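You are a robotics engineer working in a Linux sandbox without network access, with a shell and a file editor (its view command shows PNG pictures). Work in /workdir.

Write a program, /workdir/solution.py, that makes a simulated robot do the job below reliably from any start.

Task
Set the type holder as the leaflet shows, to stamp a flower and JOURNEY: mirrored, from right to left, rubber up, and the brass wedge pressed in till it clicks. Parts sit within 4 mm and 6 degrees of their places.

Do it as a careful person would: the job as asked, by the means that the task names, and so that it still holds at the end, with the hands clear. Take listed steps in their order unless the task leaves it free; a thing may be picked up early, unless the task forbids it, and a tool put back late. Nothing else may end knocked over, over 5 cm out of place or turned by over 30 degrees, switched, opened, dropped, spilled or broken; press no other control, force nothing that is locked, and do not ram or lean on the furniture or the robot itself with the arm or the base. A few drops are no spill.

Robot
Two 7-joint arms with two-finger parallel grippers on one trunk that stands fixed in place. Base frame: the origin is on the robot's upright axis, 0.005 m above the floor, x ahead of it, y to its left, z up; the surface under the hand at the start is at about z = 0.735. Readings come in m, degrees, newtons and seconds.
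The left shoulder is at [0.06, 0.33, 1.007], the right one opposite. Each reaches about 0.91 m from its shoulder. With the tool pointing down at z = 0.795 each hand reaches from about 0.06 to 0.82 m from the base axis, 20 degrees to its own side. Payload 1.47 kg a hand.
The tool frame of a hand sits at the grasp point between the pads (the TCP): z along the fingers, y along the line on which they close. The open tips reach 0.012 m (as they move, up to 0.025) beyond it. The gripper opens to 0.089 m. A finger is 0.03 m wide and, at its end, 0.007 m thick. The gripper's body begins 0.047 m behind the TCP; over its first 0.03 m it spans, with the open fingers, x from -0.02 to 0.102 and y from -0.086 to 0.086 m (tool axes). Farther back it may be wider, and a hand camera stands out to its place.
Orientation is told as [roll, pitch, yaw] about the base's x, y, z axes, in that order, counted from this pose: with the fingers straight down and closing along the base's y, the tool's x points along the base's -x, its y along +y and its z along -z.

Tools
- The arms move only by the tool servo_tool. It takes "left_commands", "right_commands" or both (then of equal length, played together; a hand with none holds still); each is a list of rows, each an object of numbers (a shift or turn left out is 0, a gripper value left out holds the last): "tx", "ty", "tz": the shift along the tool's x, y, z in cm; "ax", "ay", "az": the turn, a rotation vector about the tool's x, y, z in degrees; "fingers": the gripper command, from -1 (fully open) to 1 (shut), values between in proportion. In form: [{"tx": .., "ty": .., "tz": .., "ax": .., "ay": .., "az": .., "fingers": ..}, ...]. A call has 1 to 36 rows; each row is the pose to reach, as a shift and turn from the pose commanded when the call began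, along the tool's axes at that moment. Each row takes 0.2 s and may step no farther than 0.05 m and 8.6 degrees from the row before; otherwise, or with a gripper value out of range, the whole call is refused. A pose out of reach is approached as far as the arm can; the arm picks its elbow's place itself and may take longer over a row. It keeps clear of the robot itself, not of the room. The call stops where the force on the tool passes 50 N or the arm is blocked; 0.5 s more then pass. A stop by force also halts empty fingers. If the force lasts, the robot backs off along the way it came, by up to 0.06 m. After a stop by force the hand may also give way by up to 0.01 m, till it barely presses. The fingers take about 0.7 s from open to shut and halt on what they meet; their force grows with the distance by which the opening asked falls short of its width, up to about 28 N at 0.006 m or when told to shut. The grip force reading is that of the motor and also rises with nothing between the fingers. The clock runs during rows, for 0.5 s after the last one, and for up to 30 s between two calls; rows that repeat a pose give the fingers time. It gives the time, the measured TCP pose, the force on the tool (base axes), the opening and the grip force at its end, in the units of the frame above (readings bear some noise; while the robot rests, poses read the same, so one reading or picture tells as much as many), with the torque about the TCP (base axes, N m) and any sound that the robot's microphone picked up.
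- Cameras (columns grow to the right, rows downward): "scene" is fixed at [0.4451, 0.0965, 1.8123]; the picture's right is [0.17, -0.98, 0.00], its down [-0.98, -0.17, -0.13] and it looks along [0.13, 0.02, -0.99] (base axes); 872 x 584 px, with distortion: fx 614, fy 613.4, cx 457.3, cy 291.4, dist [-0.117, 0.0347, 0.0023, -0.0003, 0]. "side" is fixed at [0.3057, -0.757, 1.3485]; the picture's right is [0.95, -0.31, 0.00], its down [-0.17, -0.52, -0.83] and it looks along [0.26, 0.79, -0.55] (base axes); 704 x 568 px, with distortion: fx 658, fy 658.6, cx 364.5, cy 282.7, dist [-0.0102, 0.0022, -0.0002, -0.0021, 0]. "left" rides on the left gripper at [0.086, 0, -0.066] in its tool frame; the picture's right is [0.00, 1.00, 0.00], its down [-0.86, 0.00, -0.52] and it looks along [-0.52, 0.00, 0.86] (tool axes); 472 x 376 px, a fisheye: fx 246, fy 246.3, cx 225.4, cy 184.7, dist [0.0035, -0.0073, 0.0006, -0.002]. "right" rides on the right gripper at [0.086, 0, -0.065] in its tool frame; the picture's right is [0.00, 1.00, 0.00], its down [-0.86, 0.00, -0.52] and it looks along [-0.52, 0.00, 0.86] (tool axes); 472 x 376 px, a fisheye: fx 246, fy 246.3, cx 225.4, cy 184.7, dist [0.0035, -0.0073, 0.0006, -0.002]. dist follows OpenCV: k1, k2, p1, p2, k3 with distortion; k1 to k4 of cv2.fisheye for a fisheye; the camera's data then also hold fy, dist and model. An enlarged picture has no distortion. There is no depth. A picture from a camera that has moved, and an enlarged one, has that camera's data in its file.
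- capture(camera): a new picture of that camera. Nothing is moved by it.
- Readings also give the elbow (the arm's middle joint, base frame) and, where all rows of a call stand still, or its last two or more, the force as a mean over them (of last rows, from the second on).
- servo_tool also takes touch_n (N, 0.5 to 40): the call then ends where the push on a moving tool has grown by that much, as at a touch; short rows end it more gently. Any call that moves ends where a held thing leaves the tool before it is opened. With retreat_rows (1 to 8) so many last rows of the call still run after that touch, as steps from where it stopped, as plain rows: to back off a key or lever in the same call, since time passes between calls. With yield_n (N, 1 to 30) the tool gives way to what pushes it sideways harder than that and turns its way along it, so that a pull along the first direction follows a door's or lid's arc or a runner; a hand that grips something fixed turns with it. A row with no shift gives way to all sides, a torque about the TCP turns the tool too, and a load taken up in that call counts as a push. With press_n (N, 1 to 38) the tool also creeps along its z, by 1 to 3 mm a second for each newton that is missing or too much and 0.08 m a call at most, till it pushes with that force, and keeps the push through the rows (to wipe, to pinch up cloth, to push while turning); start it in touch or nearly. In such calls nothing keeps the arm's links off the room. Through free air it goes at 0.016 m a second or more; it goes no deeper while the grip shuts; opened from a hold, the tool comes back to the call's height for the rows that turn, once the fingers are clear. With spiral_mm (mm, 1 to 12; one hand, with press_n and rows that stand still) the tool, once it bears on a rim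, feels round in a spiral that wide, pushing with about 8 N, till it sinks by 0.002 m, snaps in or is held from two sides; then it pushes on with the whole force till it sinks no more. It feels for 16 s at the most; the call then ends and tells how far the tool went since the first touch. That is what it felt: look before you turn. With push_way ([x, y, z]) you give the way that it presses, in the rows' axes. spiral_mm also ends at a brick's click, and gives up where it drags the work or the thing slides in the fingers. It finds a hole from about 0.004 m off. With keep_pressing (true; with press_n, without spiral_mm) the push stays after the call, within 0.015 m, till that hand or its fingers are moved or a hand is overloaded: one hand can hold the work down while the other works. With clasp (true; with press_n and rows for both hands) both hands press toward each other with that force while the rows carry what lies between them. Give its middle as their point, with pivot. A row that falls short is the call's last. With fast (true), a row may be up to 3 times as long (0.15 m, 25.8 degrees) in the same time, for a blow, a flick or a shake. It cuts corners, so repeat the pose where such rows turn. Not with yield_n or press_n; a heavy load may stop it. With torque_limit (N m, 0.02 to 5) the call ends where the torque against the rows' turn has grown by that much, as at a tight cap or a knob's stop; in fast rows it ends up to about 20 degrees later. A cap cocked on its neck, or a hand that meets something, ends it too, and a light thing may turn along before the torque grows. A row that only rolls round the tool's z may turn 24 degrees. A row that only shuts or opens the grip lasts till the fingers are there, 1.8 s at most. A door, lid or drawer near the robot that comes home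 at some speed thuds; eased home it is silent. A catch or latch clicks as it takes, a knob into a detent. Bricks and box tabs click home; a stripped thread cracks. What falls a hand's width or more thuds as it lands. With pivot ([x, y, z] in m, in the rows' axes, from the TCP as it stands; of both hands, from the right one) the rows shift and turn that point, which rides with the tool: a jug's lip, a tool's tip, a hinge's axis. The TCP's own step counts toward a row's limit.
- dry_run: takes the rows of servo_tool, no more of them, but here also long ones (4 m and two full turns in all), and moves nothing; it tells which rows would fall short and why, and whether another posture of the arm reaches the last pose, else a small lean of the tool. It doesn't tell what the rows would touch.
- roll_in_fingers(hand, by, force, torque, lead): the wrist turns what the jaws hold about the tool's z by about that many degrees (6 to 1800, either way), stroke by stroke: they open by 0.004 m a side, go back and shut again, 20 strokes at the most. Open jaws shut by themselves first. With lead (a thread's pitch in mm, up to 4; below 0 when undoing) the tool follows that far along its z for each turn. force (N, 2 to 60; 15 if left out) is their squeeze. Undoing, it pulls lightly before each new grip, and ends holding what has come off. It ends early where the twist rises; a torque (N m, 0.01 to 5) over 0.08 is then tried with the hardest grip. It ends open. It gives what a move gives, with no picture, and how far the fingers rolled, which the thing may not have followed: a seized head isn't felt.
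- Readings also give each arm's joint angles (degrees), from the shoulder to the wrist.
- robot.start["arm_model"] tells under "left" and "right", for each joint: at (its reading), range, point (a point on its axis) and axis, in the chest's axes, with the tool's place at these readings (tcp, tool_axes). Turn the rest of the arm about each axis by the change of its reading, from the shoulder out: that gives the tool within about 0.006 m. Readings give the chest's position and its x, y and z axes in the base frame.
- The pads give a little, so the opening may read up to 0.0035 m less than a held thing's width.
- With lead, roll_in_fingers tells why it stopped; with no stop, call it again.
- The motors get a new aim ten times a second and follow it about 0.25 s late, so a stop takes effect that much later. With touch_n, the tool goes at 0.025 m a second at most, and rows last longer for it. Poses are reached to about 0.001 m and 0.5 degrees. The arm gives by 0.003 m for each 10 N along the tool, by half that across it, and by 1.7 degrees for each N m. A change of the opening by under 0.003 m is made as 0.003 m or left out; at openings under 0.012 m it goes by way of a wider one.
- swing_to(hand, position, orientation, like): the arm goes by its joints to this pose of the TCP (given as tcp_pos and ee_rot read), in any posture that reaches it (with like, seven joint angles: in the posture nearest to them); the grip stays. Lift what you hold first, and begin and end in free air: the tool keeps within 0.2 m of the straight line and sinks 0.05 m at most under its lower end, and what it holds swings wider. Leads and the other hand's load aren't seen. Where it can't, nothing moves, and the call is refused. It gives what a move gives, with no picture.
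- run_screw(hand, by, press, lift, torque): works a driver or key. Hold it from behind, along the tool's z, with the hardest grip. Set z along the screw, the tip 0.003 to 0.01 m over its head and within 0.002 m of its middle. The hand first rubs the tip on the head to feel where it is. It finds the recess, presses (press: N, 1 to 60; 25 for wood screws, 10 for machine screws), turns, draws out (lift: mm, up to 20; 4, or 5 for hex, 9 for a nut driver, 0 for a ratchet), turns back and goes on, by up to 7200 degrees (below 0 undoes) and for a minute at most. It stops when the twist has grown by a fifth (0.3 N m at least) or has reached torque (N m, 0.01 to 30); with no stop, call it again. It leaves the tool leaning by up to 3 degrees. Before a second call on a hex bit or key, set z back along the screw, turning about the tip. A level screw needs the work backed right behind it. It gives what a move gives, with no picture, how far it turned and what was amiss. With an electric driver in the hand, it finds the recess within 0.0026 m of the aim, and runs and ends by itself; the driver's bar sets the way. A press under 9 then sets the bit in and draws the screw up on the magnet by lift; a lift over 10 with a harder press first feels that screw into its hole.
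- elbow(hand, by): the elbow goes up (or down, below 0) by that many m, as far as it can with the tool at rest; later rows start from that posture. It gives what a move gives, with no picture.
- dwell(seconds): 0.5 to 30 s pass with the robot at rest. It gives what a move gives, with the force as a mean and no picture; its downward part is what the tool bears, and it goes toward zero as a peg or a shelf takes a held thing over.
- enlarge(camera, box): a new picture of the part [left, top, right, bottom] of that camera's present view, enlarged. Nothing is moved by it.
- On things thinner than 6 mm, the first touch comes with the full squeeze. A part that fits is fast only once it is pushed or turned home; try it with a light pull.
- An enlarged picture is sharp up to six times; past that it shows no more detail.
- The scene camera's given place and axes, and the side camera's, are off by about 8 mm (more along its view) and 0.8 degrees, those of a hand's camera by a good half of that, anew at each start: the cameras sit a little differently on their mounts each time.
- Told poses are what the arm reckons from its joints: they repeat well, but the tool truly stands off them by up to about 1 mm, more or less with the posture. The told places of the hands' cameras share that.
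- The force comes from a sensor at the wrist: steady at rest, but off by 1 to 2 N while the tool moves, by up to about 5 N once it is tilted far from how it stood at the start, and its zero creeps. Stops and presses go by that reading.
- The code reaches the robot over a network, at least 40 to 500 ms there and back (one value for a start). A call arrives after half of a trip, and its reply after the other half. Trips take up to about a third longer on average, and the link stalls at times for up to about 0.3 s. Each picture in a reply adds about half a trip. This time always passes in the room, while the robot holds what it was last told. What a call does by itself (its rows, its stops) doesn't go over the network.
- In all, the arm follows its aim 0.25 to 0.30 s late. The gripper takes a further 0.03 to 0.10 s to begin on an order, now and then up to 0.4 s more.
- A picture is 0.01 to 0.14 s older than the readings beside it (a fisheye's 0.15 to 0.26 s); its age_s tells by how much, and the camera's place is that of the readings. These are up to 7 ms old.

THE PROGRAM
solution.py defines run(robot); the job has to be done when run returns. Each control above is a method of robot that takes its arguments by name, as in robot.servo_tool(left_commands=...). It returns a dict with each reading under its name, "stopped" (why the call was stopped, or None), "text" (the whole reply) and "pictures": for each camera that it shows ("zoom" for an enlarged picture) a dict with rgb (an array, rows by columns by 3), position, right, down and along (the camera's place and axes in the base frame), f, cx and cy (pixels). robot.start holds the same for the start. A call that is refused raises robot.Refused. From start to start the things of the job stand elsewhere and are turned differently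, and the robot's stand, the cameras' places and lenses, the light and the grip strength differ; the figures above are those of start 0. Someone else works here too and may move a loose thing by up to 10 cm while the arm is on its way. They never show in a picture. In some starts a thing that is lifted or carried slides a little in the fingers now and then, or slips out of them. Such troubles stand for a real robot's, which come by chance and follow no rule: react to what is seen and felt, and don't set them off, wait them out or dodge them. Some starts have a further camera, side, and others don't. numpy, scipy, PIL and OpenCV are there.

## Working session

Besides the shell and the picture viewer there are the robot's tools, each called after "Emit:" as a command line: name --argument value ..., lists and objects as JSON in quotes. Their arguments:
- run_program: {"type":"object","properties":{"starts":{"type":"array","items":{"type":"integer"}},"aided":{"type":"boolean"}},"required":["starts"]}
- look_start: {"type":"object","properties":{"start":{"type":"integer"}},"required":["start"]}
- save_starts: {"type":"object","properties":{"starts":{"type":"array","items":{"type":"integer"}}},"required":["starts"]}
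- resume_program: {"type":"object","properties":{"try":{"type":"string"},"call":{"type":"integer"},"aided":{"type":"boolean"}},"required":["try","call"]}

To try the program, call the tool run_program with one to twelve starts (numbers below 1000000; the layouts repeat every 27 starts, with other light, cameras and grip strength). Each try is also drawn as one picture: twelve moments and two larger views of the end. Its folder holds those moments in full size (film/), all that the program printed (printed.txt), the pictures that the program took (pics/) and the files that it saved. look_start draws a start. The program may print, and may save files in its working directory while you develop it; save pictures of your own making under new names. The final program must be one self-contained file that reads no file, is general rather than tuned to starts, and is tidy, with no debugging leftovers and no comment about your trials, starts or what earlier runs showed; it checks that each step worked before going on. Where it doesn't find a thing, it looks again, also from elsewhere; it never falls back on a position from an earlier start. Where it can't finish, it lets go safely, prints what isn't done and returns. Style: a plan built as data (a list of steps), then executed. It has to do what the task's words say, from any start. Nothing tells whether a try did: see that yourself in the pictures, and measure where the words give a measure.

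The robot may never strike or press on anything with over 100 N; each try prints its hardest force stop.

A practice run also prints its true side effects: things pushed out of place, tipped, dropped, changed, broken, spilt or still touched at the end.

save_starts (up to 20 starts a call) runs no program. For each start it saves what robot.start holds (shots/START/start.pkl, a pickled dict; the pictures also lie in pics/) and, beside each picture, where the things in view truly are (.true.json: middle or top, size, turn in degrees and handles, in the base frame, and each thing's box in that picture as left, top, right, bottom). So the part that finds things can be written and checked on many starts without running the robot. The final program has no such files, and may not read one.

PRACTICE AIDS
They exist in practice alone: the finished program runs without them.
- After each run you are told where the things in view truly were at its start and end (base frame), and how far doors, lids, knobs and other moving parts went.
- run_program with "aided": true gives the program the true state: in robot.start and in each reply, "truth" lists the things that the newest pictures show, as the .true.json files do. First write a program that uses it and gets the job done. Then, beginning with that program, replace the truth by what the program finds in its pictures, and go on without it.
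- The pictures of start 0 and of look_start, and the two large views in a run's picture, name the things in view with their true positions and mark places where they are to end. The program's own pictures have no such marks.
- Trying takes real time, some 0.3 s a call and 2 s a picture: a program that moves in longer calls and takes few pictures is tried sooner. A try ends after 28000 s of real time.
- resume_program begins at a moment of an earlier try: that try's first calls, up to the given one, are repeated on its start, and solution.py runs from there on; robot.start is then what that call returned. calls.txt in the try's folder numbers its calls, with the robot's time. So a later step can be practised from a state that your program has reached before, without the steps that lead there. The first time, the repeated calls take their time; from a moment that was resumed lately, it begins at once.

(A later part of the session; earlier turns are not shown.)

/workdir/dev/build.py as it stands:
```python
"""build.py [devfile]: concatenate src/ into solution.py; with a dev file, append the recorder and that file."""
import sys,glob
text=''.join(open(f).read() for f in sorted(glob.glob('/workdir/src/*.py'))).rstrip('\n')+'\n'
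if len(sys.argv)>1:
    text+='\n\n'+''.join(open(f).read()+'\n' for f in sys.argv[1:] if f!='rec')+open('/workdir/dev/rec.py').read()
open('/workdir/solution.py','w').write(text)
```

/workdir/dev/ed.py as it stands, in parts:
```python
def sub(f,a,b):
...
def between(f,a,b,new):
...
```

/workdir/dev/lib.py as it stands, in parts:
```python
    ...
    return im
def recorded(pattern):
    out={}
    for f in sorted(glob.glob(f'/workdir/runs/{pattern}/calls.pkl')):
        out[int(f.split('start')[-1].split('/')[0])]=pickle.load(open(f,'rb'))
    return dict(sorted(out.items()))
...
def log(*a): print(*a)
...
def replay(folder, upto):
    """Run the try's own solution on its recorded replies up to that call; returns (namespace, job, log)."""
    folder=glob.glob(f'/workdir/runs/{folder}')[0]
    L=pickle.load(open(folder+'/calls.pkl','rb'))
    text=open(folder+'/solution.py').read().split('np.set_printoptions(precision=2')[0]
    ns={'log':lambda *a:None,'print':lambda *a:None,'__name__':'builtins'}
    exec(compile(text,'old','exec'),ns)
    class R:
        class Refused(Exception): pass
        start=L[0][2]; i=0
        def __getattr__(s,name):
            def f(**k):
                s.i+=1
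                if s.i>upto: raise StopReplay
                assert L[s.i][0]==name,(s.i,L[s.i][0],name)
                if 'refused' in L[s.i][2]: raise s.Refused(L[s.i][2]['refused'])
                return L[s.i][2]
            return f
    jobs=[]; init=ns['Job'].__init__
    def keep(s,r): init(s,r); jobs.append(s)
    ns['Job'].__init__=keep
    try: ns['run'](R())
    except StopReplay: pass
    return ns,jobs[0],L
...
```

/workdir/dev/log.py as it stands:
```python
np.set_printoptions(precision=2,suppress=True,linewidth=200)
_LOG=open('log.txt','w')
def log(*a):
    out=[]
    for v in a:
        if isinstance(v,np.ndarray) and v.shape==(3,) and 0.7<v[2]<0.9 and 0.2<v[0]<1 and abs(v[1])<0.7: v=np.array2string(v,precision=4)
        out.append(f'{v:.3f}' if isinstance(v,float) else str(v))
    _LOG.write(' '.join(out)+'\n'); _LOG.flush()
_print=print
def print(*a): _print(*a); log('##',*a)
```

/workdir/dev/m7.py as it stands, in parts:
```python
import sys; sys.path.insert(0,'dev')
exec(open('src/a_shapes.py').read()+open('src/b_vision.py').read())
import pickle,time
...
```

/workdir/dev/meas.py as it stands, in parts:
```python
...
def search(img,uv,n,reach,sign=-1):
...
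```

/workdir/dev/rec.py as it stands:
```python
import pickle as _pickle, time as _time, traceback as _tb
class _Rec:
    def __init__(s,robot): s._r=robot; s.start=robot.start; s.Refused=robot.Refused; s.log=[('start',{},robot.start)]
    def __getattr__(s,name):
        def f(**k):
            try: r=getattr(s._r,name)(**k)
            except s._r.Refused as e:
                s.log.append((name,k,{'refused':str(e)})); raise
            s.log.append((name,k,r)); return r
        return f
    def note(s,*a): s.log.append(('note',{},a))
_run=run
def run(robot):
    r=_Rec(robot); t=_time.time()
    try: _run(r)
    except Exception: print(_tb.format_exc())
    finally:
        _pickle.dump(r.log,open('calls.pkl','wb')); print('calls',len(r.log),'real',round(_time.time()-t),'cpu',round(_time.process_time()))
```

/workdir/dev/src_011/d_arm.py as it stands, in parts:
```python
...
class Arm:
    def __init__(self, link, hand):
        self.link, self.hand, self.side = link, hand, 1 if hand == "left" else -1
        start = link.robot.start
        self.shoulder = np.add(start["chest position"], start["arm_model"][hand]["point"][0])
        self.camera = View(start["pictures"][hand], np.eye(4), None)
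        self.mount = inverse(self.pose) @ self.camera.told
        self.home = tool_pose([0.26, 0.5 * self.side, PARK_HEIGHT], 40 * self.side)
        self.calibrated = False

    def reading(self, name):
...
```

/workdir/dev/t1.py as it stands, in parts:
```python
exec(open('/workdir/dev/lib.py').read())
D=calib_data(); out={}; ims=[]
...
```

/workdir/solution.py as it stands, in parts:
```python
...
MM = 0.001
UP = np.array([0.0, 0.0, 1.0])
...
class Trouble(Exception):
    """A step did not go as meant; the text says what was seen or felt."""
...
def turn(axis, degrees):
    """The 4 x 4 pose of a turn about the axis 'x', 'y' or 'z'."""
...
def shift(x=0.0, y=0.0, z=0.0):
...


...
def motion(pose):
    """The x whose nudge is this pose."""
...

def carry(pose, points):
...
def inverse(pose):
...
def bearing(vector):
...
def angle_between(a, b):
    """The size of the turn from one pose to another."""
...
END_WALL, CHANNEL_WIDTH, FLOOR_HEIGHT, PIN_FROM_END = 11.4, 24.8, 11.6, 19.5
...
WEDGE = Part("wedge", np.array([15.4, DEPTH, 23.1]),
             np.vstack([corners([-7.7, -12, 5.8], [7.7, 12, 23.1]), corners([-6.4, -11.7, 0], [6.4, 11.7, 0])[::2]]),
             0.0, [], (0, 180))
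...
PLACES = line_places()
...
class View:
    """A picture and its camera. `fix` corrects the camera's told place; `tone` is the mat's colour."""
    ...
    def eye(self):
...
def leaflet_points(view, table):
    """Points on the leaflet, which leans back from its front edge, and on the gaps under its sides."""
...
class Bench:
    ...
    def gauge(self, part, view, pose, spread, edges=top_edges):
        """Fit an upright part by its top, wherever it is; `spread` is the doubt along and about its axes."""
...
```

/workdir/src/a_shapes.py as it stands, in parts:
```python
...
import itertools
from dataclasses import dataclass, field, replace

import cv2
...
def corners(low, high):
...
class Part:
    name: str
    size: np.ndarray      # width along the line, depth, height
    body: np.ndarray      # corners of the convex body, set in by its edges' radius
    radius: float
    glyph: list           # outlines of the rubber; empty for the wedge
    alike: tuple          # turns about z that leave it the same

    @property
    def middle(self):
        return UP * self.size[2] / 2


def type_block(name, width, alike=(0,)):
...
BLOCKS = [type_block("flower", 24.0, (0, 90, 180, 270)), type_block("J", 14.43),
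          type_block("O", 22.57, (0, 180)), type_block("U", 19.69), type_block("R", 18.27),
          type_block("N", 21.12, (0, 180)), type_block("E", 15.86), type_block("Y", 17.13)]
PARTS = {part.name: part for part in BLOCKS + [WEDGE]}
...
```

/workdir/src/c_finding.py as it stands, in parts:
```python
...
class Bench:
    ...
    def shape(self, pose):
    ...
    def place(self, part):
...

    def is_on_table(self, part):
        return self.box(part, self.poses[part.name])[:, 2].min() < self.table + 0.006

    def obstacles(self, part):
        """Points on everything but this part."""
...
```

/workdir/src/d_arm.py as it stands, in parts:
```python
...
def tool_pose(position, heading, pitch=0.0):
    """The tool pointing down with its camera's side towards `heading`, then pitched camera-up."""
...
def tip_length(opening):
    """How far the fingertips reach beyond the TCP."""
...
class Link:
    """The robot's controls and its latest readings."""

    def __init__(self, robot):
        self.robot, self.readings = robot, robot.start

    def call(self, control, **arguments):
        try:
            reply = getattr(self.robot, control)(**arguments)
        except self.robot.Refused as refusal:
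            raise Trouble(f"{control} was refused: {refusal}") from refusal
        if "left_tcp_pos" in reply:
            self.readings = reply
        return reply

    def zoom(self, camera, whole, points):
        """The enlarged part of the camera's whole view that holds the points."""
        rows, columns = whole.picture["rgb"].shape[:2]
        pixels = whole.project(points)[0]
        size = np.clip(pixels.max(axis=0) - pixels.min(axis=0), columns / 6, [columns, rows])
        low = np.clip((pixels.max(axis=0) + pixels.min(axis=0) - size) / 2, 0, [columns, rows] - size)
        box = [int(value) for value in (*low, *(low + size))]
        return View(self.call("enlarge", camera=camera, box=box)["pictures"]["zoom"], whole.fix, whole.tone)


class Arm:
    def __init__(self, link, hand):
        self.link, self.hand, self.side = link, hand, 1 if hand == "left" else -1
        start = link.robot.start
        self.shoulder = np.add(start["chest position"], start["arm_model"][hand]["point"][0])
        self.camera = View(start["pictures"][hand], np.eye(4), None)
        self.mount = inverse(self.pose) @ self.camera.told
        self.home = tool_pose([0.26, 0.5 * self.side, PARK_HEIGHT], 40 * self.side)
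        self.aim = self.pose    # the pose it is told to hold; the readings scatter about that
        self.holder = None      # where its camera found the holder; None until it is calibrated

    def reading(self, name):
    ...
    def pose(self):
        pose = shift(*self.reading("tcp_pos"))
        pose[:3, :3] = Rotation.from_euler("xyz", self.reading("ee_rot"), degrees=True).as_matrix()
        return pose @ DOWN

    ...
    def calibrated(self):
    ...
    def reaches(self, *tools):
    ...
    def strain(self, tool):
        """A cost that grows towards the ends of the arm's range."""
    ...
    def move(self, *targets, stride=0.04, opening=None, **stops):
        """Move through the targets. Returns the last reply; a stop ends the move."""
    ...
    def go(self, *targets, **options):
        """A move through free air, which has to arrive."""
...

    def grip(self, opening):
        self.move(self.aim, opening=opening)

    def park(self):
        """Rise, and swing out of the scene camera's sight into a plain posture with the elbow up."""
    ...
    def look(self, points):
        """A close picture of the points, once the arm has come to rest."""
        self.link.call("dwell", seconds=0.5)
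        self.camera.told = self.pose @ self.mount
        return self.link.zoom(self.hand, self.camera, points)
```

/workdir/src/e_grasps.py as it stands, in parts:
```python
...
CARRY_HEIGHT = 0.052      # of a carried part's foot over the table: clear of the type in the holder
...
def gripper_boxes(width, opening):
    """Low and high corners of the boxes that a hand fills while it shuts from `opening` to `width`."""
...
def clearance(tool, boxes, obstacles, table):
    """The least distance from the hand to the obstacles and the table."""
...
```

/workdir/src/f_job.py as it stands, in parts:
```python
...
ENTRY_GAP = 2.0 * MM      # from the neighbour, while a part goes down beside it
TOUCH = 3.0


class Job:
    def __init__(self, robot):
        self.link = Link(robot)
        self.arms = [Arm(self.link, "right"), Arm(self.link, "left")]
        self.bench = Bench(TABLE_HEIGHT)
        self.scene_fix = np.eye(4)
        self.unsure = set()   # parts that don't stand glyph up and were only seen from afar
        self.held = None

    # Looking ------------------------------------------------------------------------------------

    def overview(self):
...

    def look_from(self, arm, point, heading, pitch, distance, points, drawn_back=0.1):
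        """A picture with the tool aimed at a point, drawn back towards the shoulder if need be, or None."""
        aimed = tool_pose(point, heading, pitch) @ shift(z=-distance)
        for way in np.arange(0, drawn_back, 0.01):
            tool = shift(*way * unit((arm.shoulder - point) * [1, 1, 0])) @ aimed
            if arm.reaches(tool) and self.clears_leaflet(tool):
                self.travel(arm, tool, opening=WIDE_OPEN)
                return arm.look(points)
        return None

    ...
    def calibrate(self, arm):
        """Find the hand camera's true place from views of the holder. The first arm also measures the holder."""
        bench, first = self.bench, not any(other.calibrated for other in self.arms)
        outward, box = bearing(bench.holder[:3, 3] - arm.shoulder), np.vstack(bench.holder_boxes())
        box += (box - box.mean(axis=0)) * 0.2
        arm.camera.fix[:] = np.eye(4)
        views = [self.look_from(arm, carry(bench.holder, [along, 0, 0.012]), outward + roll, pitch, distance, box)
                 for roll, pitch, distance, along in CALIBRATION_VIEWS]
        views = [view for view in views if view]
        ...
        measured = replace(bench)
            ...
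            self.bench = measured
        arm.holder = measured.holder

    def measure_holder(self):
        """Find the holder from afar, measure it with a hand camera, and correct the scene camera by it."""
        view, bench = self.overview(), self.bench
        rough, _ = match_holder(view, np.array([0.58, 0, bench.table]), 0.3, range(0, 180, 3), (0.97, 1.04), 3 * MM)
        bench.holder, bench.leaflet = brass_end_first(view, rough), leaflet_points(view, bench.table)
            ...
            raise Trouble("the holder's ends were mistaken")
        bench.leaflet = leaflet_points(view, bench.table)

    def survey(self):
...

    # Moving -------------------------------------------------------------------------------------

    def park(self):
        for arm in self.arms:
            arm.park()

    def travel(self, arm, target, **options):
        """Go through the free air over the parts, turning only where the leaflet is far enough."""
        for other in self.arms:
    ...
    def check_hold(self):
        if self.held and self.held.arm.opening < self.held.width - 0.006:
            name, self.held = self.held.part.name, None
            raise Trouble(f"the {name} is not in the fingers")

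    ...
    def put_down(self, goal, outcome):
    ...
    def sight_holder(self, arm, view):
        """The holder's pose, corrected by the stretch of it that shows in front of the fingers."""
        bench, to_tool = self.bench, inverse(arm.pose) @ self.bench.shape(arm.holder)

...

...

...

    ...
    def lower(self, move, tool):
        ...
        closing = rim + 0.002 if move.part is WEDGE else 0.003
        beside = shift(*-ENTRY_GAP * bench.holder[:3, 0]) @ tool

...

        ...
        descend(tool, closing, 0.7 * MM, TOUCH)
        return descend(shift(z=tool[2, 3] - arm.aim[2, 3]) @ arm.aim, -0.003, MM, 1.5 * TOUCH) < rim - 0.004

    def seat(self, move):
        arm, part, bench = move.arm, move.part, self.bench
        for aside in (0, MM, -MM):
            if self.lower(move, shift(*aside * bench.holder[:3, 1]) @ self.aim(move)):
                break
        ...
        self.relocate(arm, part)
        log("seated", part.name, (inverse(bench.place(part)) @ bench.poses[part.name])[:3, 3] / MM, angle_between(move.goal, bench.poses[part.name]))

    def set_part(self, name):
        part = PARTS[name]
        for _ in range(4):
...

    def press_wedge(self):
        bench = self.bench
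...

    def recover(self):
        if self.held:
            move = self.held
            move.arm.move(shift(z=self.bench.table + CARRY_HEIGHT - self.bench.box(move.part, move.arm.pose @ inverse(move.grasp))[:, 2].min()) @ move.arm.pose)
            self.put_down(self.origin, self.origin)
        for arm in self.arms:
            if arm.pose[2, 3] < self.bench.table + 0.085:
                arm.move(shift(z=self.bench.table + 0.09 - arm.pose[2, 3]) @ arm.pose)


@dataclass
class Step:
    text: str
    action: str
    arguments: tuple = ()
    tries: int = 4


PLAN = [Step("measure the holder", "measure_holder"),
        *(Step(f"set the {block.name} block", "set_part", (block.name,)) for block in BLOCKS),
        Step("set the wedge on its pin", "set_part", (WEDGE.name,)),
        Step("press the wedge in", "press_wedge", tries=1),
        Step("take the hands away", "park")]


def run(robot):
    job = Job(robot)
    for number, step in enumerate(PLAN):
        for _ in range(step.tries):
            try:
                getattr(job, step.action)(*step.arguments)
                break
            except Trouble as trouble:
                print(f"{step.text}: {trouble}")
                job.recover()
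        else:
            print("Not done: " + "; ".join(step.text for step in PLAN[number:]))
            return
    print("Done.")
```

Emit:
resume_program --try "011_start4" --call 298 --aided true

```text
start 4: the program ran to its end; ended at 536 s after 59 calls; force stops 0; side effects: none; picture: runs/012_start4/film.png
truly, at the start (base frame, m): flower type block middle [0.636, -0.04, 0.757], turned -82.0 degrees; letter j type block middle [0.53, -0.218, 0.757], turned -116.0 degrees; letter o type block middle [0.597, 0.201, 0.757], turned 94.0 degrees; letter u type block middle [0.531, -0.308, 0.757], turned -142.0 degrees; letter r type block middle [0.541, 0.233, 0.757], turned -23.0 degrees; letter n type block middle [0.481, -0.098, 0.757], turned -39.0 degrees; letter e type block middle [0.674, -0.258, 0.757], turned 155.0 degrees; letter y type block middle [0.544, 0.103, 0.757], turned -72.0 degrees; brass wedge middle [0.688, 0.031, 0.75], turned 133.0 degrees; type holder middle [0.58, -0.145, 0.754], turned -86.0 degrees
truly, at the end (base frame, m): flower type block middle [0.584, -0.217, 0.768], turned 4.0 degrees; letter j type block middle [0.583, -0.198, 0.768], turned -86.0 degrees; letter o type block middle [0.582, -0.18, 0.768], turned 94.0 degrees; letter u type block middle [0.581, -0.159, 0.768], turned -86.0 degrees; letter r type block middle [0.579, -0.14, 0.768], turned -86.0 degrees; letter n type block middle [0.578, -0.121, 0.768], turned -86.0 degrees; letter e type block middle [0.577, -0.102, 0.768], turned -86.0 degrees; letter y type block middle [0.576, -0.086, 0.768], turned -86.0 degrees; brass wedge middle [0.575, -0.069, 0.766], turned -87.0 degrees
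calls 60 real 61 cpu 1
```

```bash
cd /workdir && cut -c1-260 runs/012_start4/log.txt
```

```text
move wedge left True 1.200 0.038 [ 0.5759 -0.0694  0.7544]
relocate wedge 1.000 [ 1.68 -2.01  0.08] 0.064
grip wedge left 23.600 23.809 [-0.75 -0.03  0.46] [ 0.4 -0.4  0.3] [ 16.8  22.   24.9 124.8 -15.2  36.  -37.4]
in hand 1.000 [ 1.07 -0.11  0.21 -0.03 -0.97  0.1 ]
holder [ 0.45  0.23 -0.15] 51 64
   13.400 [-1.65  0.53 12.74]  [ 0.62  0.36 -0.4 ]
   13.400 [ 0.24  0.31 13.74]  [ 0.53  0.47 -0.3 ]
   -3.000 [-0.03  0.26  7.72] STOP [0.11 0.09 0.1 ]
in hand 1.000 [-0.09  0.04 -1.04 -0.02 -0.12 -0.06]
holder [ 0.6   0.28 -0.14] 50 64
   13.400 [-2.05  0.1  13.55]  [ 0.72  0.26 -0.3 ]
   13.400 [ 0.13 -0.25 13.25]  [ 0.72  0.26 -0.2 ]
   -3.000 [ 0.   -0.74  7.75] STOP [0.41 0.18 0.1 ]
in hand 1.000 [-0.47 -0.77  0.33 -0.02 -0.    0.03]
holder [ 0.65  0.53 -0.16] 51 64
   13.400 [-2.15  0.56 13.42]  [0.64 0.66 0.  ]
   13.400 [ 0.24  0.3  13.22]  [ 0.82  0.25 -0.3 ]
   -3.000 [-0.44  0.65  6.42] STOP [ 0.51  0.17 -0.4 ]
relocate wedge 0.920 [ 0.41 -0.49 -4.45] 0.633
seated wedge [1.54 0.8  2.37] 0.644
touch [-0.51 -0.01 -0.87] [ 0.3 -0.8  0.7] 0.000
press [-0.41 -0.11 -0.87] [ 0.  -0.4  2.5] [0.07 0.04 0.01] [] ['stopped', 'text', 'truth', 'pictures']
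press [-0.41 -0.31 -0.97] [-0.8  0.4  5.5] [0.11 0.15 0.01] [] ['stopped', 'text', 'truth', 'pictures']
press [-0.31 -0.51 -0.97] [-1.7  0.8  7.4] [0.18 0.14 0.01] [] ['stopped', 'text', 'truth', 'pictures']
press [-0.41 -0.31 -0.97] [-1.6  0.7  9. ] [0.12 0.11 0.01] [] ['stopped', 'text', 'truth', 'pictures']
press [-0.51 -0.21 -1.07] [-0.7  0.7  9.9] [0.1  0.09 0.  ] [] ['stopped', 'text', 'truth', 'pictures']
press [-0.51 -0.31 -1.07] [-1.8  1.3 12.5] [0.16 0.14 0.01] [] ['stopped', 'text', 'truth', 'pictures']
press [-0.71 -0.11 -1.17] [-0.6  0.2 13.3] [0.12 0.08 0.01] [] ['stopped', 'text', 'truth', 'pictures']
press [-0.61 -0.11 -1.17] [-1.4  0.9 16.3] [0.13 0.14 0.01] [] ['stopped', 'text', 'truth', 'pictures']
press [-0.61 -0.21 -1.27] [-2.2  1.5 17.6] [0.16 0.17 0.02] [] ['stopped', 'text', 'truth', 'pictures']
press [-0.81  0.29 -2.07] [-0.1  0.9 18.2] [0.14 0.29 0.01] ['heard: snap'] ['stopped', 'text', 'heard', 'truth', 'pictures']
press [-0.81  0.29 -2.07] [-0.9  0.2 19.7] [0.13 0.28 0.03] [] ['stopped', 'text', 'truth', 'pictures']
press [-0.81  0.29 -2.07] [-2.   1.3 22.2] [0.13 0.36 0.03] [] ['stopped', 'text', 'truth', 'pictures']
press [-0.91  0.29 -2.07] [-1.   1.1 23.2] [0.11 0.32 0.01] [] ['stopped', 'text', 'truth', 'pictures']
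press [-1.01  0.39 -2.07] [-0.1  0.1 24.7] [0.11 0.34 0.02] [] ['stopped', 'text', 'truth', 'pictures']
relocate wedge 1.000 [0.17 0.56 1.09] 0.631
## calls 60 real 61 cpu 1
```

```bash
cd /workdir && python3 - <<'E'
import pickle
L=pickle.load(open('runs/012_start4/calls.pkl','rb'))
print([(i,repr(r['heard'])) for i,(n,k,r) in enumerate(L) if 'heard' in r])
exec(open('/workdir/dev/ed.py').read())
sub('d_arm.py','''    """The robot's controls and its latest readings."""''','''    """The robot's controls, its latest readings, and the sounds that it has heard."""''')
sub('d_arm.py',"self.robot, self.readings = robot, robot.start","self.robot, self.readings, self.sounds = robot, robot.start, \"\"")
sub('d_arm.py',"            self.readings = reply\n","            self.readings = reply\n        self.sounds += str(reply.get(\"heard\", \"\"))\n        if reply.get('heard'): log('heard', reply['heard'])\n")
sub('d_arm.py','''    def grip(self, opening):''','''    def push(self, way):
        """Shift the aim while the tool bears on something, and so doesn't follow it."""
        aim = shift(*way) @ self.aim
        if not self.move(aim, aim)["stopped"]:
            self.aim = aim

    def grip(self, opening):''')
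sub('c_finding.py','''    def is_on_table(self, part):''','''    def is_seated(self, part, raised=2.5 * MM):
        """Whether the part is known to stand in its place, well within what the job allows."""
        limits = [2.8 * MM, 2.5 * MM, raised, 4.5, 4.5, 4.5]
        return part.name in self.poses and any(
            (np.abs(motion(inverse(self.place(part)) @ self.poses[part.name] @ turn("z", alike))) < limits).all()
            for alike in part.alike)

    def is_on_table(self, part):''')
f='f_job.py'
sub(f,"-0.003, MM, 1.5 * TOUCH) < rim - 0.004","-0.003, MM, (4 if move.part is WEDGE else 1.5) * TOUCH) < rim / 2")
sub(f,"""angle_between(move.goal, bench.poses[part.name]))
""","""angle_between(move.goal, bench.poses[part.name]))
        if not bench.is_seated(part, ON_PIN if part is WEDGE else 2.5 * MM):
            raise Trouble(f"the {part.name} does not sit in its place")
""")
sub(f,"TOUCH = 3.0\n","TOUCH = 3.0\nHARDEST_PRESS = 40.0\nON_PIN = 6.5 * MM         # the wedge stands at most this high once its pin has entered it\n")
between(f,"    def press_wedge","    def recover",'''    def has_clicked(self):
        return "snap" in self.link.sounds or "click" in self.link.sounds

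    def press_wedge(self):
        """Press on the wedge with the shut fingertips, harder step by step, giving way to any side force."""
        bench = self.bench
        if self.has_clicked():
            return
        arm, tool = choose_press(bench, self.arms)
        self.travel(arm, shift(z=0.04) @ tool, opening=0.0)
        arm.go(shift(z=0.012) @ tool)
        arm.move(shift(z=-0.004) @ tool, stride=MM, touch_n=TOUCH)
        touching = arm.aim
        log("touch", arm.hand, (arm.pose - tool)[:3, 3] / MM, arm.reading("force"), arm.opening)
        for _ in range(30):
            force = arm.reading("force")
            if self.has_clicked() or force[2] > HARDEST_PRESS:
                break
            arm.push(np.array([0.4 * force[0], 0.4 * force[1], -2.0]) * MM)
        log("pressed", _, (arm.pose - tool)[:3, 3] / MM, force)
        arm.move(touching, shift(z=CARRY_HEIGHT) @ touching, stride=0.01)
        if not self.has_clicked():
            raise Trouble(f"the wedge did not click under {force[2]:.0f} N")

''')
sub(f,"        for aside in (0, MM, -MM):\n","        self.link.sounds = \"\"\n        for aside in (0, MM, -MM):\n")
open('/workdir/src/e_grasps.py','a').write('''
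def choose_press(bench, arms):
    """The arm and tool pose that put the shut fingertips on the wedge, clear of the taller type beside it."""
    options = []
    for arm, side in itertools.product([arm for arm in arms if arm.calibrated], (-90, 90)):
        tips = carry(bench.shape(arm.holder), [PLACES[WEDGE.name] - 3, 0, FLOOR_HEIGHT + WEDGE.size[2]])
        tool = tool_pose(tips + UP * tip_length(0), bearing(arm.holder[:3, 0]) + side)
        if arm.reaches(tool) and clearance(tool, gripper_boxes(0, 0), bench.obstacles(WEDGE), bench.table) > 0.5 * MM:
            options.append((arm.strain(tool) + np.linalg.norm(arm.pose[:3, 3] - tips), arm, tool))
    if not options:
        raise Trouble("no hand can get at the wedge")
    return min(options, key=lambda option: option[0])[1:]


''')
t=open('/workdir/src/e_grasps.py').read().replace('\n\n\n\ndef choose_press','\n\n\ndef choose_press'); open('/workdir/src/e_grasps.py','w').write(t)
# recorder: compress pictures, note call numbers in the log
open('/workdir/dev/rec.py','w').write('''import pickle as _pickle, time as _time, traceback as _tb
_CALLS=[]
class _Rec:
    def __init__(s,robot): s._r=robot; s.start=robot.start; s.Refused=robot.Refused; s.log=_CALLS; s.log.append(('start',{},robot.start))
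    def __getattr__(s,name):
        def f(**k):
            try: r=getattr(s._r,name)(**k)
            except s._r.Refused as e:
                s.log.append((name,k,{'refused':str(e)})); raise
            s.log.append((name,k,r)); return r
        return f
_run=run
def run(robot):
    r=_Rec(robot); t=_time.time()
    try: _run(r)
    except Exception: print(_tb.format_exc())
    finally:
        cpu=round(_time.process_time())
        for _,_,reply in r.log:
            for p in reply.get('pictures',{}).values(): p['png']=cv2.imencode('.png',p.pop('rgb'))[1]
        _pickle.dump(r.log,open('calls.pkl','wb')); print('real',round(_time.time()-t),'cpu',cpu)
''')
t=open('/workdir/dev/log.py').read().replace("_LOG.write(' '.join(out)","_LOG.write(f'[{len(_CALLS)-1}] '+' '.join(out)"); open('/workdir/dev/log.py','w').write(t)
t=open('/workdir/dev/lib.py').read()
t=t.replace("def recorded(pattern):","""def load(f):
    L=pickle.load(open(f,'rb'))
    for _,_,r in L:
        for p in (r.get('pictures',{}) if isinstance(r,dict) else {}).values():
            if 'png' in p: p['rgb']=cv2.imdecode(p.pop('png'),1)
    return L
def recorded(pattern):""").replace("split('/')[0])]=pickle.load(open(f,'rb'))","split('/')[0])]=load(f)").replace("L=pickle.load(open(folder+'/calls.pkl','rb'))","L=load(folder+'/calls.pkl')")
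open('/workdir/dev/lib.py','w').write(t)
E
python3 dev/build.py dev/log.py && python3 -c "import ast;ast.parse(open('/workdir/solution.py').read())"; df -h /workdir | tail -1
```

```text
[(49, "'snap'")]
/dev/vda        252G  2.0G   80G   3% /
```

Emit:
run_program --starts '[0,1,2,3]' --aided true

```text
start 0: the program ran to its end; ended at 433 s after 302 calls; force stops 0; side effects: none; picture: runs/013_start0/film.png
truly, at the start (base frame, m): flower type block middle [0.541, 0.212, 0.749], turned 144.0 degrees; letter j type block middle [0.714, -0.284, 0.749], turned 168.0 degrees; letter o type block middle [0.806, 0.359, 0.749], turned 40.0 degrees; letter u type block middle [0.614, -0.363, 0.749], turned -81.0 degrees; letter r type block middle [0.603, 0.26, 0.749], turned -172.0 degrees; letter n type block middle [0.44, 0.003, 0.749], turned 143.0 degrees; letter e type block middle [0.595, 0.189, 0.749], turned -11.0 degrees; letter y type block middle [0.672, 0.257, 0.749], turned -154.0 degrees; brass wedge middle [0.677, 0.004, 0.743], turned -26.0 degrees; type holder middle [0.595, 0.024, 0.746], turned -89.0 degrees
truly, at the end (base frame, m): flower type block middle [0.597, -0.047, 0.76], turned 91.0 degrees; letter j type block middle [0.596, -0.028, 0.76], turned -89.0 degrees; letter o type block middle [0.596, -0.011, 0.76], turned -89.0 degrees; letter u type block middle [0.596, 0.01, 0.76], turned -90.0 degrees; letter r type block middle [0.595, 0.028, 0.76], turned -90.0 degrees; letter n type block middle [0.595, 0.047, 0.76], turned 90.0 degrees; letter e type block middle [0.595, 0.065, 0.76], turned -90.0 degrees; letter y type block middle [0.595, 0.081, 0.76], turned -90.0 degrees; brass wedge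 middle [0.444, -0.064, 0.743], turned -42.0 degrees; type holder middle [0.595, 0.024, 0.746], turned -89.0 degrees; leaflet middle [0.865, 0.028, 0.875], turned -82.0 degrees
set the wedge on its pin: the left hand fell 39 mm short (stopped in row 10 (left hand): the held thing left the tool; the commanded pose is now the measured one)
Traceback (most recent call last):
  File "solution.py", line 1376, in run
    getattr(job, step.action)(*step.arguments)
    ~~~~~~~~~~~~~~~~~~~~~~~~~^^^^^^^^^^^^^^^^^
  File "solution.py", line 1319, in set_part
    self.put_down(move.goal, move.outcome)
    ~~~~~~~~~~~~~^^^^^^^^^^^^^^^^^^^^^^^^^
  File "solution.py", line 1229, in put_down
    self.travel(arm, shift(z=CARRY_HEIGHT) @ tool)
    ~~~~~~~~~~~^^^^^^^^^^^^^^^^^^^^^^^^^^^^^^^^^^^
  File "solution.py", line 1194, in travel
    arm.go(*ends, target, **options)
    ~~~~~~^^^^^^^^^^^^^^^^^^^^^^^^^^
  File "solution.py", line 861, in go
    raise Trouble(f"the {self.hand} hand fell {miss / MM:.0f} mm short ({reply['stopped']})")
<run_path>.Trouble: the left hand fell 39 mm short (stopped in row 10 (left hand): the held thing left the tool; the commanded pose is now the measured one)

During handling of the above exception, another exception occurred:

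Traceback (most recent call last):
  File "solution.py", line 1412, in run
    try: _run(r)
         ~~~~^^^
  File "solution.py", line 1380, in run
    job.recover()
    ~~~~~~~~~~~^^
  File "solution.py", line 1350, in recover
    self.put_down(self.origin, self.origin)
    ~~~~~~~~~~~~~^^^^^^^^^^^^^^^^^^^^^^^^^^
  File "solution.py", line 1229, in put_down
    self.travel(arm, shift(z=CARRY_HEIGHT) @ tool)
    ~~~~~~~~~~~^^^^^^^^^^^^^^^^^^^^^^^^^^^^^^^^^^^
  File "solution.py", line 1195, in travel
    self.check_hold()
    ~~~~~~~~~~~~~~~^^
  File "solution.py", line 1200, in check_hold
    raise Trouble(f"the {name} is not in the fingers")
<run_path>.Trouble: the wedge is not in the fingers

real 307 cpu 11

start 1: the program ran to its end; ended at 465 s after 286 calls; force stops 0; side effects: none; picture: runs/013_start1/film.png
truly, at the start (base frame, m): flower type block middle [0.472, 0.02, 0.755], turned -125.0 degrees; letter j type block middle [0.597, -0.345, 0.755], turned -49.0 degrees; letter o type block middle [0.584, -0.266, 0.755], turned -107.0 degrees; letter u type block middle [0.571, -0.544, 0.755], turned -94.0 degrees; letter r type block middle [0.472, 0.093, 0.755], turned 4.0 degrees; letter n type block middle [0.467, -0.197, 0.755], turned 1.0 degrees; letter e type block middle [0.444, -0.109, 0.755], turned -37.0 degrees; letter y type block middle [0.378, -0.1, 0.755], turned -10.0 degrees; brass wedge middle [0.674, 0.076, 0.749], turned 177.0 degrees; leaflet middle [0.801, -0.194, 0.88], turned -87.0 degrees; type holder middle [0.537, -0.132, 0.753], turned -91.0 degrees
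truly, at the end (base frame, m): flower type block middle [0.537, -0.203, 0.767], turned -90.0 degrees; letter j type block middle [0.537, -0.184, 0.767], turned -90.0 degrees; letter o type block middle [0.538, -0.166, 0.767], turned -90.0 degrees; letter u type block middle [0.538, -0.145, 0.767], turned -90.0 degrees; letter r type block middle [0.538, -0.126, 0.767], turned -90.0 degrees; letter n type block middle [0.538, -0.107, 0.767], turned 90.0 degrees; letter e type block middle [0.538, -0.089, 0.767], turned -90.0 degrees; letter y type block middle [0.538, -0.072, 0.767], turned -91.0 degrees; brass wedge middle [0.538, -0.056, 0.764], turned -90.0 degrees
Done.
real 322 cpu 10

start 2: the program ran to its end; ended at 460 s after 313 calls; force stops 0; side effects: none; picture: runs/013_start2/film.png
truly, at the start (base frame, m): flower type block middle [0.462, 0.027, 0.759], turned -39.0 degrees; letter j type block middle [0.478, -0.113, 0.759], turned -23.0 degrees; letter o type block middle [0.582, 0.125, 0.759], turned -38.0 degrees; letter u type block middle [0.571, -0.144, 0.759], turned -7.0 degrees; letter r type block middle [0.628, -0.156, 0.759], turned 103.0 degrees; letter n type block middle [0.431, -0.207, 0.759], turned -178.0 degrees; letter e type block middle [0.673, 0.059, 0.759], turned -166.0 degrees; letter y type block middle [0.665, 0.119, 0.759], turned -14.0 degrees; brass wedge middle [0.618, 0.178, 0.753], turned 45.0 degrees; type holder middle [0.623, -0.018, 0.756], turned -87.0 degrees
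truly, at the end (base frame, m): flower type block middle [0.627, -0.091, 0.77], turned 3.0 degrees; letter j type block middle [0.626, -0.071, 0.77], turned -87.0 degrees; letter o type block middle [0.625, -0.053, 0.77], turned 93.0 degrees; letter u type block middle [0.624, -0.032, 0.77], turned -87.0 degrees; letter r type block middle [0.623, -0.013, 0.77], turned -87.0 degrees; letter n type block middle [0.622, 0.006, 0.77], turned -87.0 degrees; letter e type block middle [0.622, 0.025, 0.77], turned -87.0 degrees; letter y type block middle [0.621, 0.043, 0.77], turned -87.0 degrees; brass wedge middle [0.618, 0.178, 0.753], turned 45.0 degrees; type holder middle [0.623, -0.018, 0.756], turned -87.0 degrees; leaflet middle [0.906, -0.032, 0.875], turned -79.0 degrees
set the Y block: the Y does not sit in its place
set the Y block: the Y does not sit in its place
set the Y block: the Y does not sit in its place
set the Y block: the Y does not sit in its place
Not done: set the Y block; set the wedge on its pin; press the wedge in; take the hands away
real 326 cpu 10

start 3: the program ran to its end; ended at 533 s after 327 calls; force stops 0; side effects: none; picture: runs/013_start3/film.png
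truly, at the start (base frame, m): flower type block middle [0.8, 0.079, 0.762], turned 129.0 degrees; letter j type block middle [0.627, -0.35, 0.762], turned 165.0 degrees; letter o type block middle [0.676, -0.148, 0.762], turned -135.0 degrees; letter u type block middle [0.635, -0.296, 0.762], turned -42.0 degrees; letter r type block middle [0.473, 0.015, 0.762], turned -42.0 degrees; letter n type block middle [0.479, -0.214, 0.762], turned -53.0 degrees; letter e type block middle [0.453, -0.141, 0.762], turned 127.0 degrees; letter y type block middle [0.704, 0.209, 0.762], turned 117.0 degrees; brass wedge middle [0.721, 0.076, 0.756], turned -67.0 degrees; type holder middle [0.571, -0.11, 0.76], turned -92.0 degrees; leaflet middle [0.822, -0.209, 0.88], turned -92.0 degrees
truly, at the end (base frame, m): flower type block middle [0.568, -0.186, 0.774], turned 178.0 degrees; letter j type block middle [0.569, -0.166, 0.774], turned -92.0 degrees; letter o type block middle [0.57, -0.147, 0.774], turned -92.0 degrees; letter u type block middle [0.571, -0.125, 0.774], turned -93.0 degrees; letter r type block middle [0.572, -0.105, 0.774], turned -92.0 degrees; letter n type block middle [0.572, -0.085, 0.774], turned -92.0 degrees; letter e type block middle [0.573, -0.066, 0.774], turned -92.0 degrees; letter y type block middle [0.574, -0.048, 0.774], turned -92.0 degrees; brass wedge middle [0.575, -0.03, 0.772], turned 88.0 degrees
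Done.
real 364 cpu 15
```

```bash
cd /workdir && for n in 0 1 2 3; do echo == $n; grep -E "calib|scene|seated|examine|pressed|touch |heard|##" runs/013_start$n/log.txt | cut -c1-150 | head -24; done; grep -A12 "move wedge" runs/013_start0/log.txt | cut -c1-200 | head -8;  for n in 1 3; do tail -13 runs/013_start$n/log.txt | head -7; done
```

```text
== 0
[27] calib left 8 0.906 [0.5945 0.0241 0.7354] -89.326 0.971 [-0.4  -4.48  4.89]
[30] scene 0.796 [  1.2    1.23 -17.36]
[59] seated flower [-0.1   1.    0.05] 0.337
[86] calib right 8 0.867 [0.5953 0.0236 0.7345] -89.293 0.970 [ -0.38  -2.61 -11.46]
[107] seated J [-0.16  1.37 -1.  ] 0.251
[147] seated O [-0.08  0.85  0.14] 0.532
[170] seated U [-0.19  1.48 -1.02] 1.179
[193] seated R [-0.43  0.36  0.29] 0.650
[216] seated N [ 0.14  0.02 -0.11] 0.443
[239] seated E [-0.44  1.04  0.62] 0.624
[262] seated Y [1.04 0.79 0.08] 0.798
[275] examine wedge 3 1.000 [290, 290, 128, 128, 76, 76, 50, 50] [0.6764 0.0041 0.7431] [ 0.89 -0.45  0.  ]
[300] ## set the wedge on its pin: the left hand fell 39 mm short (stopped in row 10 (left hand): the held thing left the tool; the commanded pose is 
[302] ## Traceback (most recent call last):
[302] ## real 307 cpu 11
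== 1
[27] calib right 8 0.870 [ 0.5377 -0.1322  0.7436] -90.638 0.983 [ 1.29 -1.43 13.12]
[30] scene 0.907 [-0.57  0.83 -2.43]
[59] seated flower [ 0.06  0.61 -1.27] 0.528
[82] seated J [-0.61  0.29 -0.16] 0.703
[105] seated O [-0.58  0.5  -0.19] 0.583
[128] seated U [-0.57  1.12  0.1 ] 1.496
[151] seated R [-0.95  0.25 -0.33] 0.969
[174] seated N [ 0.01  0.09 -0.5 ] 1.514
[198] seated E [-0.52  0.33  0.92] 0.329
[221] seated Y [-0.82 -0.08 -0.48] 1.121
[236] examine wedge 4 1.000 [386, 386, 156, 156, 42, 42, 34, 34] [0.6739 0.0766 0.7518] [-1.    0.05  0.  ]
[271] seated wedge [-1.25 -0.11  1.97] 0.309
[274] touch right [-0.11  0.5   1.27] [0.2 0.2 0. ] 0.000
[283] heard snap
[283] pressed 9 [-0.21  0.4   0.27] [ 0.3 -0.3 23.3]
[286] ## Done.
[286] ## real 322 cpu 10
== 2
[27] calib right 8 0.861 [ 0.6238 -0.0182  0.7461] -87.769 0.997 [ 1.44 -6.77 -0.42]
[30] scene 0.844 [-3.82 -2.63 -0.79]
[58] seated flower [ 0.39  0.68 -0.96] 0.911
[81] seated J [-0.31  0.4  -0.05] 1.081
[104] seated O [-0.12 -0.13 -0.79] 0.639
[127] seated U [ 0.77  0.1  -0.71] 0.628
[151] seated R [-0.43  0.26 -0.15] 1.210
[174] seated N [-0.46  0.15 -0.65] 1.672
[201] calib left 8 0.846 [ 0.6236 -0.0177  0.7443] -87.624 0.995 [1.05 0.39 6.35]
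[221] seated E [-0.45 -0.41 -1.57] 0.241
[244] seated Y [-0.35 -0.63 -3.02] 1.218
[244] ## set the Y block: the Y does not sit in its place
[267] seated Y [-0.49 -0.76 -2.55] 1.177
[267] ## set the Y block: the Y does not sit in its place
[290] seated Y [-0.95 -0.13 -2.83] 1.185
[290] ## set the Y block: the Y does not sit in its place
[313] seated Y [-0.94 -0.66 -2.73] 1.313
[313] ## set the Y block: the Y does not sit in its place
[313] ## Not done: set the Y block; set the wedge on its pin; press the wedge in; take the hands away
[313] ## real 326 cpu 10
== 3
[27] calib right 8 0.901 [ 0.5704 -0.1108  0.7472] -92.108 1.034 [-3.46  0.91 -9.92]
[30] scene 0.944 [ 0.56 -1.95 -0.27]
[61] calib left 8 0.909 [ 0.5705 -0.1103  0.7472] -91.937 1.037 [ 3.05 -0.29  2.99]
[97] seated flower [ 0.22  0.29 -0.63] 0.619
[120] seated J [0.41 0.04 0.01] 0.588
[143] seated O [-0.36  0.07 -0.39] 0.215
[166] seated U [ 0.62 -0.2   0.26] 0.583
[189] seated R [-1.09  0.56  0.46] 0.678
[212] seated N [-0.66  0.43  0.32] 0.996
[235] seated E [0.31 0.54 0.1 ] 0.785
[259] seated Y [-0.44  0.99  0.26] 0.903
[275] examine wedge 4 0.977 [368, 368, 148, 148, 28, 28, 4, 4] [0.7204 0.0764 0.7555] [-0.4   0.92  0.  ]
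[311] seated wedge [-0.75  1.4   2.28] 0.336
[314] touch right [-0.69  0.02  2.04] [0.3 0.4 0. ] 0.000
[324] heard snap
[324] pressed 10 [-0.99 -0.18  0.54] [-1.5 -2.  24.9]
[327] ## Done.
[327] ## real 364 cpu 15
[275] move wedge left False 2.000 0.037 [ 0.4088 -0.      0.7429]
[278] relocate wedge 1.000 [ 0.25 -0.07  0.29] 0.212
[282] grip wedge left 23.100 23.295 [-0.7   0.62  0.62] [0.4 0.1 0.1] [23.6 61.6  8.2 56.4 -8.1 62.7  4.6]
[286] put [ 0.2  -0.68  1.66] stopped in row 13 (left hand): the force on the tool changed by as much as was asked; the commanded pose now lies on the row's line, as far along as the tool got [ 0.5  0
[291] move wedge left False 5.500 0.037 [ 0.378  -0.0881  0.7367]
[294] relocate wedge 1.000 [ 0.18 -1.19  0.12] 0.209
[298] grip wedge left 23.100 23.295 [-0.13  0.3   0.24] [ 0.2 -0.1 -0.5] [  8.2  39.1  32.6 103.2  -9.1  59.2  43.3]
[300] ## set the wedge on its pin: the left hand fell 39 mm short (stopped in row 10 (left hand): the held thing left the tool; the commanded pose is now the measured one)
[259] grip wedge right 23.500 23.592 [-0.24  0.15 -0.2 ] [-0.2 -0.4 -0.1] [ 17.6  23.7  25.8 122.3 -16.9  37.4 -34.2]
[263] in hand 0.950 [ 0.05  0.    0.23 -0.04  0.87 -0.24]
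[263] holder [0.33 0.04 0.07] 38 38
[265]    13.300 [-2.19  0.59 13.91]  [ 0.1  0.1 -1.1]
[266]    13.300 [ 0.07  0.18 13.18]  [-0.1  0.2 -0.7]
[267]    -3.000 [0.01 0.27 0.81]  [ 1.12 -2.09  5.1 ]
[271] relocate wedge 1.000 [-0.32  1.59  1.16] 0.479
[299] grip wedge right 24.900 24.819 [-0.09  0.26 -0.51] [-0.1  0.5  0. ] [ 17.7  22.7  25.8 122.7 -16.4  37.8 -35.1]
[303] in hand 0.940 [ 1.45  0.36 -0.45  0.01 -0.82 -0.29]
[303] holder [ 0.01  0.63 -0.21] 38 38
[305]    13.900 [-1.71 -0.13 14.5 ]  [ 0.   0.  -0.9]
[306]    13.900 [-0.41 -0.08 14.  ]  [-0.21  0.19 -0.9 ]
[307]    -3.000 [0.35 0.34 0.42]  [ 1.17 -1.96  4.7 ]
[311] relocate wedge 1.000 [0.17 1.1  1.86] 0.314
```

```bash
cd /workdir && python3 - <<'E'
exec(open('/workdir/dev/ed.py').read())
f='d_arm.py'
sub(f,"        self.holder = None      # where its camera found the holder; None until it is calibrated\n","        self.calibrated = False\n")
sub(f,"    @property\n    def calibrated(self):\n        return self.holder is not None\n\n","")
sub(f,"        self.camera = View(start","        self.bias = np.zeros(3)  # added to its readings, so that both arms agree on where the holder is\n        self.camera = View(start")
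sub(f,'pose = shift(*self.reading("tcp_pos"))','pose = shift(*self.reading("tcp_pos") + self.bias)')
sub(f,"        return self.link.zoom(self.hand, self.camera, points)\n","        view = self.link.zoom(self.hand, self.camera, points)\n        view.told = shift(*self.bias) @ view.told\n        return view\n")
f='e_grasps.py'
sub(f,"bench.shape(arm.holder)","bench.shape(bench.holder)"); sub(f,"arm.holder[:3, 0]","bench.holder[:3, 0]")
f='f_job.py'
sub(f,"        arm.holder = measured.holder\n","        arm.bias, arm.calibrated = (self.bench.holder - measured.holder)[:3, 3], True\n        arm.aim = shift(*arm.bias) @ arm.aim\n")
t=open('/workdir/src/'+f).read().replace("self.bench.shape(arm.holder)","self.bench.shape(self.bench.holder)").replace("arm.holder","bench.holder"); open('/workdir/src/'+f,'w').write(t)
sub(f,"        self.held = None\n\n","        self.confirmed = set()  # parts that the scene camera has shown in their places\n        self.held = self.origin = None\n        self.measured = False\n\n")
sub(f,"""        view, bench = self.overview(), self.bench
        rough,""","""        for arm in self.arms:
            arm.calibrated = False
        self.scene_fix[:] = np.eye(4)
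        view, bench = self.overview(), self.bench
        rough,""")
sub(f,"        bench.leaflet = leaflet_points(view, bench.table)\n","        bench.leaflet, self.measured = leaflet_points(view, bench.table), True\n")
sub(f,"""        arm.go(*ends, target, **options)
        self.check_hold()
""","""        try:
            arm.go(*ends, target, **options)
        finally:
            self.check_hold()
""")
sub(f,"""            name, self.held = self.held.part.name, None
""","""            log("lost", self.held.part.name, self.held.arm.pose[:3, 3], carry(inverse(self.bench.holder), self.held.arm.pose[:3, 3]) / MM)
            name, self.held = self.held.part.name, None
""")
sub(f,"    # Moving ---",'''    def inspect(self):
        """Look the holder over from above. A part that doesn't show in its place is forgotten."""
        close, bench = self.holder_close_up(), self.bench
        for part in [PARTS[name] for name in bench.poses if not bench.is_on_table(PARTS[name])]:
            sighting = bench.gauge(part, close, bench.place(part), [2 * MM, MM, 0.1 * MM, 0.1, 0.1, 3])
            log("inspect", part.name, sighting.share, motion(inverse(bench.place(part)) @ sighting.pose)[[0, 1, 5]] * [1e3, 1e3, 1])
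            bench.poses[part.name] = sighting.pose
            if sighting.share < 0.5 or not bench.is_seated(part):
                del bench.poses[part.name]
                raise Trouble(f"the {part.name} does not show in its place")
            self.confirmed.add(part.name)

    # Moving ---''')
sub(f,"    def look_from(",'''    def holder_close_up(self):
        return self.link.zoom("scene", self.overview(), carry(self.bench.holder, corners([-0.15, -0.07, 0], [0.15, 0.07, 0])))

    def look_from(''')
between(f,"    def recover(self):",None,'''    def recover(self):
        """Put back what is held, and raise the hands over everything."""
        for arm in self.arms:
            arm.aim = arm.pose
            arm.move(shift(z=max(0.0, self.bench.table + 0.1 - arm.pose[2, 3])) @ arm.aim, stride=0.02)
        self.check_hold()
        if self.held:
            self.put_down(self.origin, self.origin)


@dataclass
class Step:
    text: str
    do: Callable
    is_done: Callable


def setting(part, text, raised=2.5 * MM):
    return Step(text, lambda job: job.set_part(part.name), lambda job: job.bench.is_seated(part, raised))


PLAN = [Step("measure the holder", Job.measure_holder, lambda job: job.measured),
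        *(setting(block, f"set the {block.name} block") for block in BLOCKS),
        Step("look over the line", Job.inspect, lambda job: len(job.confirmed) >= len(BLOCKS)),
        setting(WEDGE, "set the wedge on its pin", ON_PIN),
        Step("press the wedge in till it clicks", Job.press_wedge, Job.has_clicked),
        Step("take the hands away and look over the stamp", Job.inspect, lambda job: WEDGE.name in job.confirmed)]
TRIES = 6


def run(robot):
    """Do the first step of the plan that isn't done, until none is left or one has used up its tries."""
    job, tries = Job(robot), Counter()
    while True:
        open_steps = list(itertools.dropwhile(lambda step: step.is_done(job), PLAN))
        if not open_steps or tries[open_steps[0].text] == TRIES:
            break
        step = open_steps[0]
        tries[step.text] += 1
        for action in (step.do, Job.recover, Job.recover):
            try:
                action(job)
                break
            except Trouble as trouble:
                print(f"{step.text}: {trouble}")
    if open_steps:
        job.park()
    print("Not done: " + "; ".join(step.text for step in open_steps) if open_steps else "Done.")
''')
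sub('a_shapes.py',"from dataclasses import dataclass, field, replace\n","from collections import Counter\nfrom dataclasses import dataclass, field, replace\nfrom typing import Callable\n")
E
cat > dev/sum.py <<'E'
"""sum.py 014: compact statistics of the logs of a run"""
import sys,glob,re,numpy as np
np.set_printoptions(precision=2,suppress=True,linewidth=200)
def nums(s): return [float(v) for v in re.findall(r'-?\d+\.\d*(?:e[-+]\d+)?',s)]
for f in sorted(glob.glob(f'/workdir/runs/{sys.argv[1]}*/log.txt'),key=lambda f:(f.split('/')[-2][:3],int(f.split('start')[-1].split('/')[0]))):
    L=open(f).read().splitlines(); g=lambda k:[l for l in L if l.split('] ',1)[-1].startswith(k)]
    o=[f.split('/')[-2]]
    o.append('cal '+'/'.join(f'{nums(l)[0]:.2f}' for l in g('calib')+g('scene')))
    for k in ('relocate','in hand','inspect'):
        if g(k): o.append(f'{k[:5]} {min(nums(l)[0] for l in g(k)):.2f}')
    if g('in hand'): o.append('slide '+str(np.abs([nums(l)[1:] for l in g('in hand')]).max(0)[[0,2,4]].round(1)))
    S=[nums(l) for l in g('seated') if 'wedge' not in l]
    if S: o.append('seat '+str(np.abs(S).max(0).round(1)))
    if g('inspect'): o.append('end '+str(np.abs([nums(l)[1:] for l in g('inspect')[-9:]]).max(0).round(1)))
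    o.append(f'moves {len(g("move"))} aims {len(g("in hand"))}')
    for l in g('examine'): o.append('ex '+str(sorted(set(eval(re.search(r'\[[-\d, ]+,[-\d, ]+\]',l).group())))[::-1][:2]))
    for l in g('pressed'): o.append('press z%.1f F%s'%(nums(l)[2],np.array(nums(l)[3:]).round()))
    print(' '.join(o))
    for l in g('lost'): print('    ',l)
E
python3 dev/sum.py 013; python3 dev/build.py dev/log.py && python3 -c "exec(open('/workdir/solution.py').read())"; rm -f log.txt
```

```text
013_start0 cal 0.91/0.87/0.80 reloc 1.00 in ha 0.90 slide [1.9 0.8 1.3] seat [1.  1.5 1.  1.2] moves 11 aims 8 ex [290, 128]
013_start1 cal 0.87/0.91 reloc 1.00 in ha 0.90 slide [1.9 1.4 2. ] seat [1.  1.1 1.3 1.5] moves 10 aims 9 ex [386, 156] press z0.3 F[ 0. -0. 23.]
013_start2 cal 0.86/0.85/0.84 reloc 0.94 in ha 0.88 slide [3.1 3.  1.9] seat [1.  0.8 3.  1.7] moves 11 aims 11
013_start3 cal 0.90/0.91/0.94 reloc 1.00 in ha 0.86 slide [1.4 2.9 1.8] seat [1.1 1.  0.6 1. ] moves 11 aims 9 ex [368, 148] press z0.5 F[-2. -2. 25.]
```

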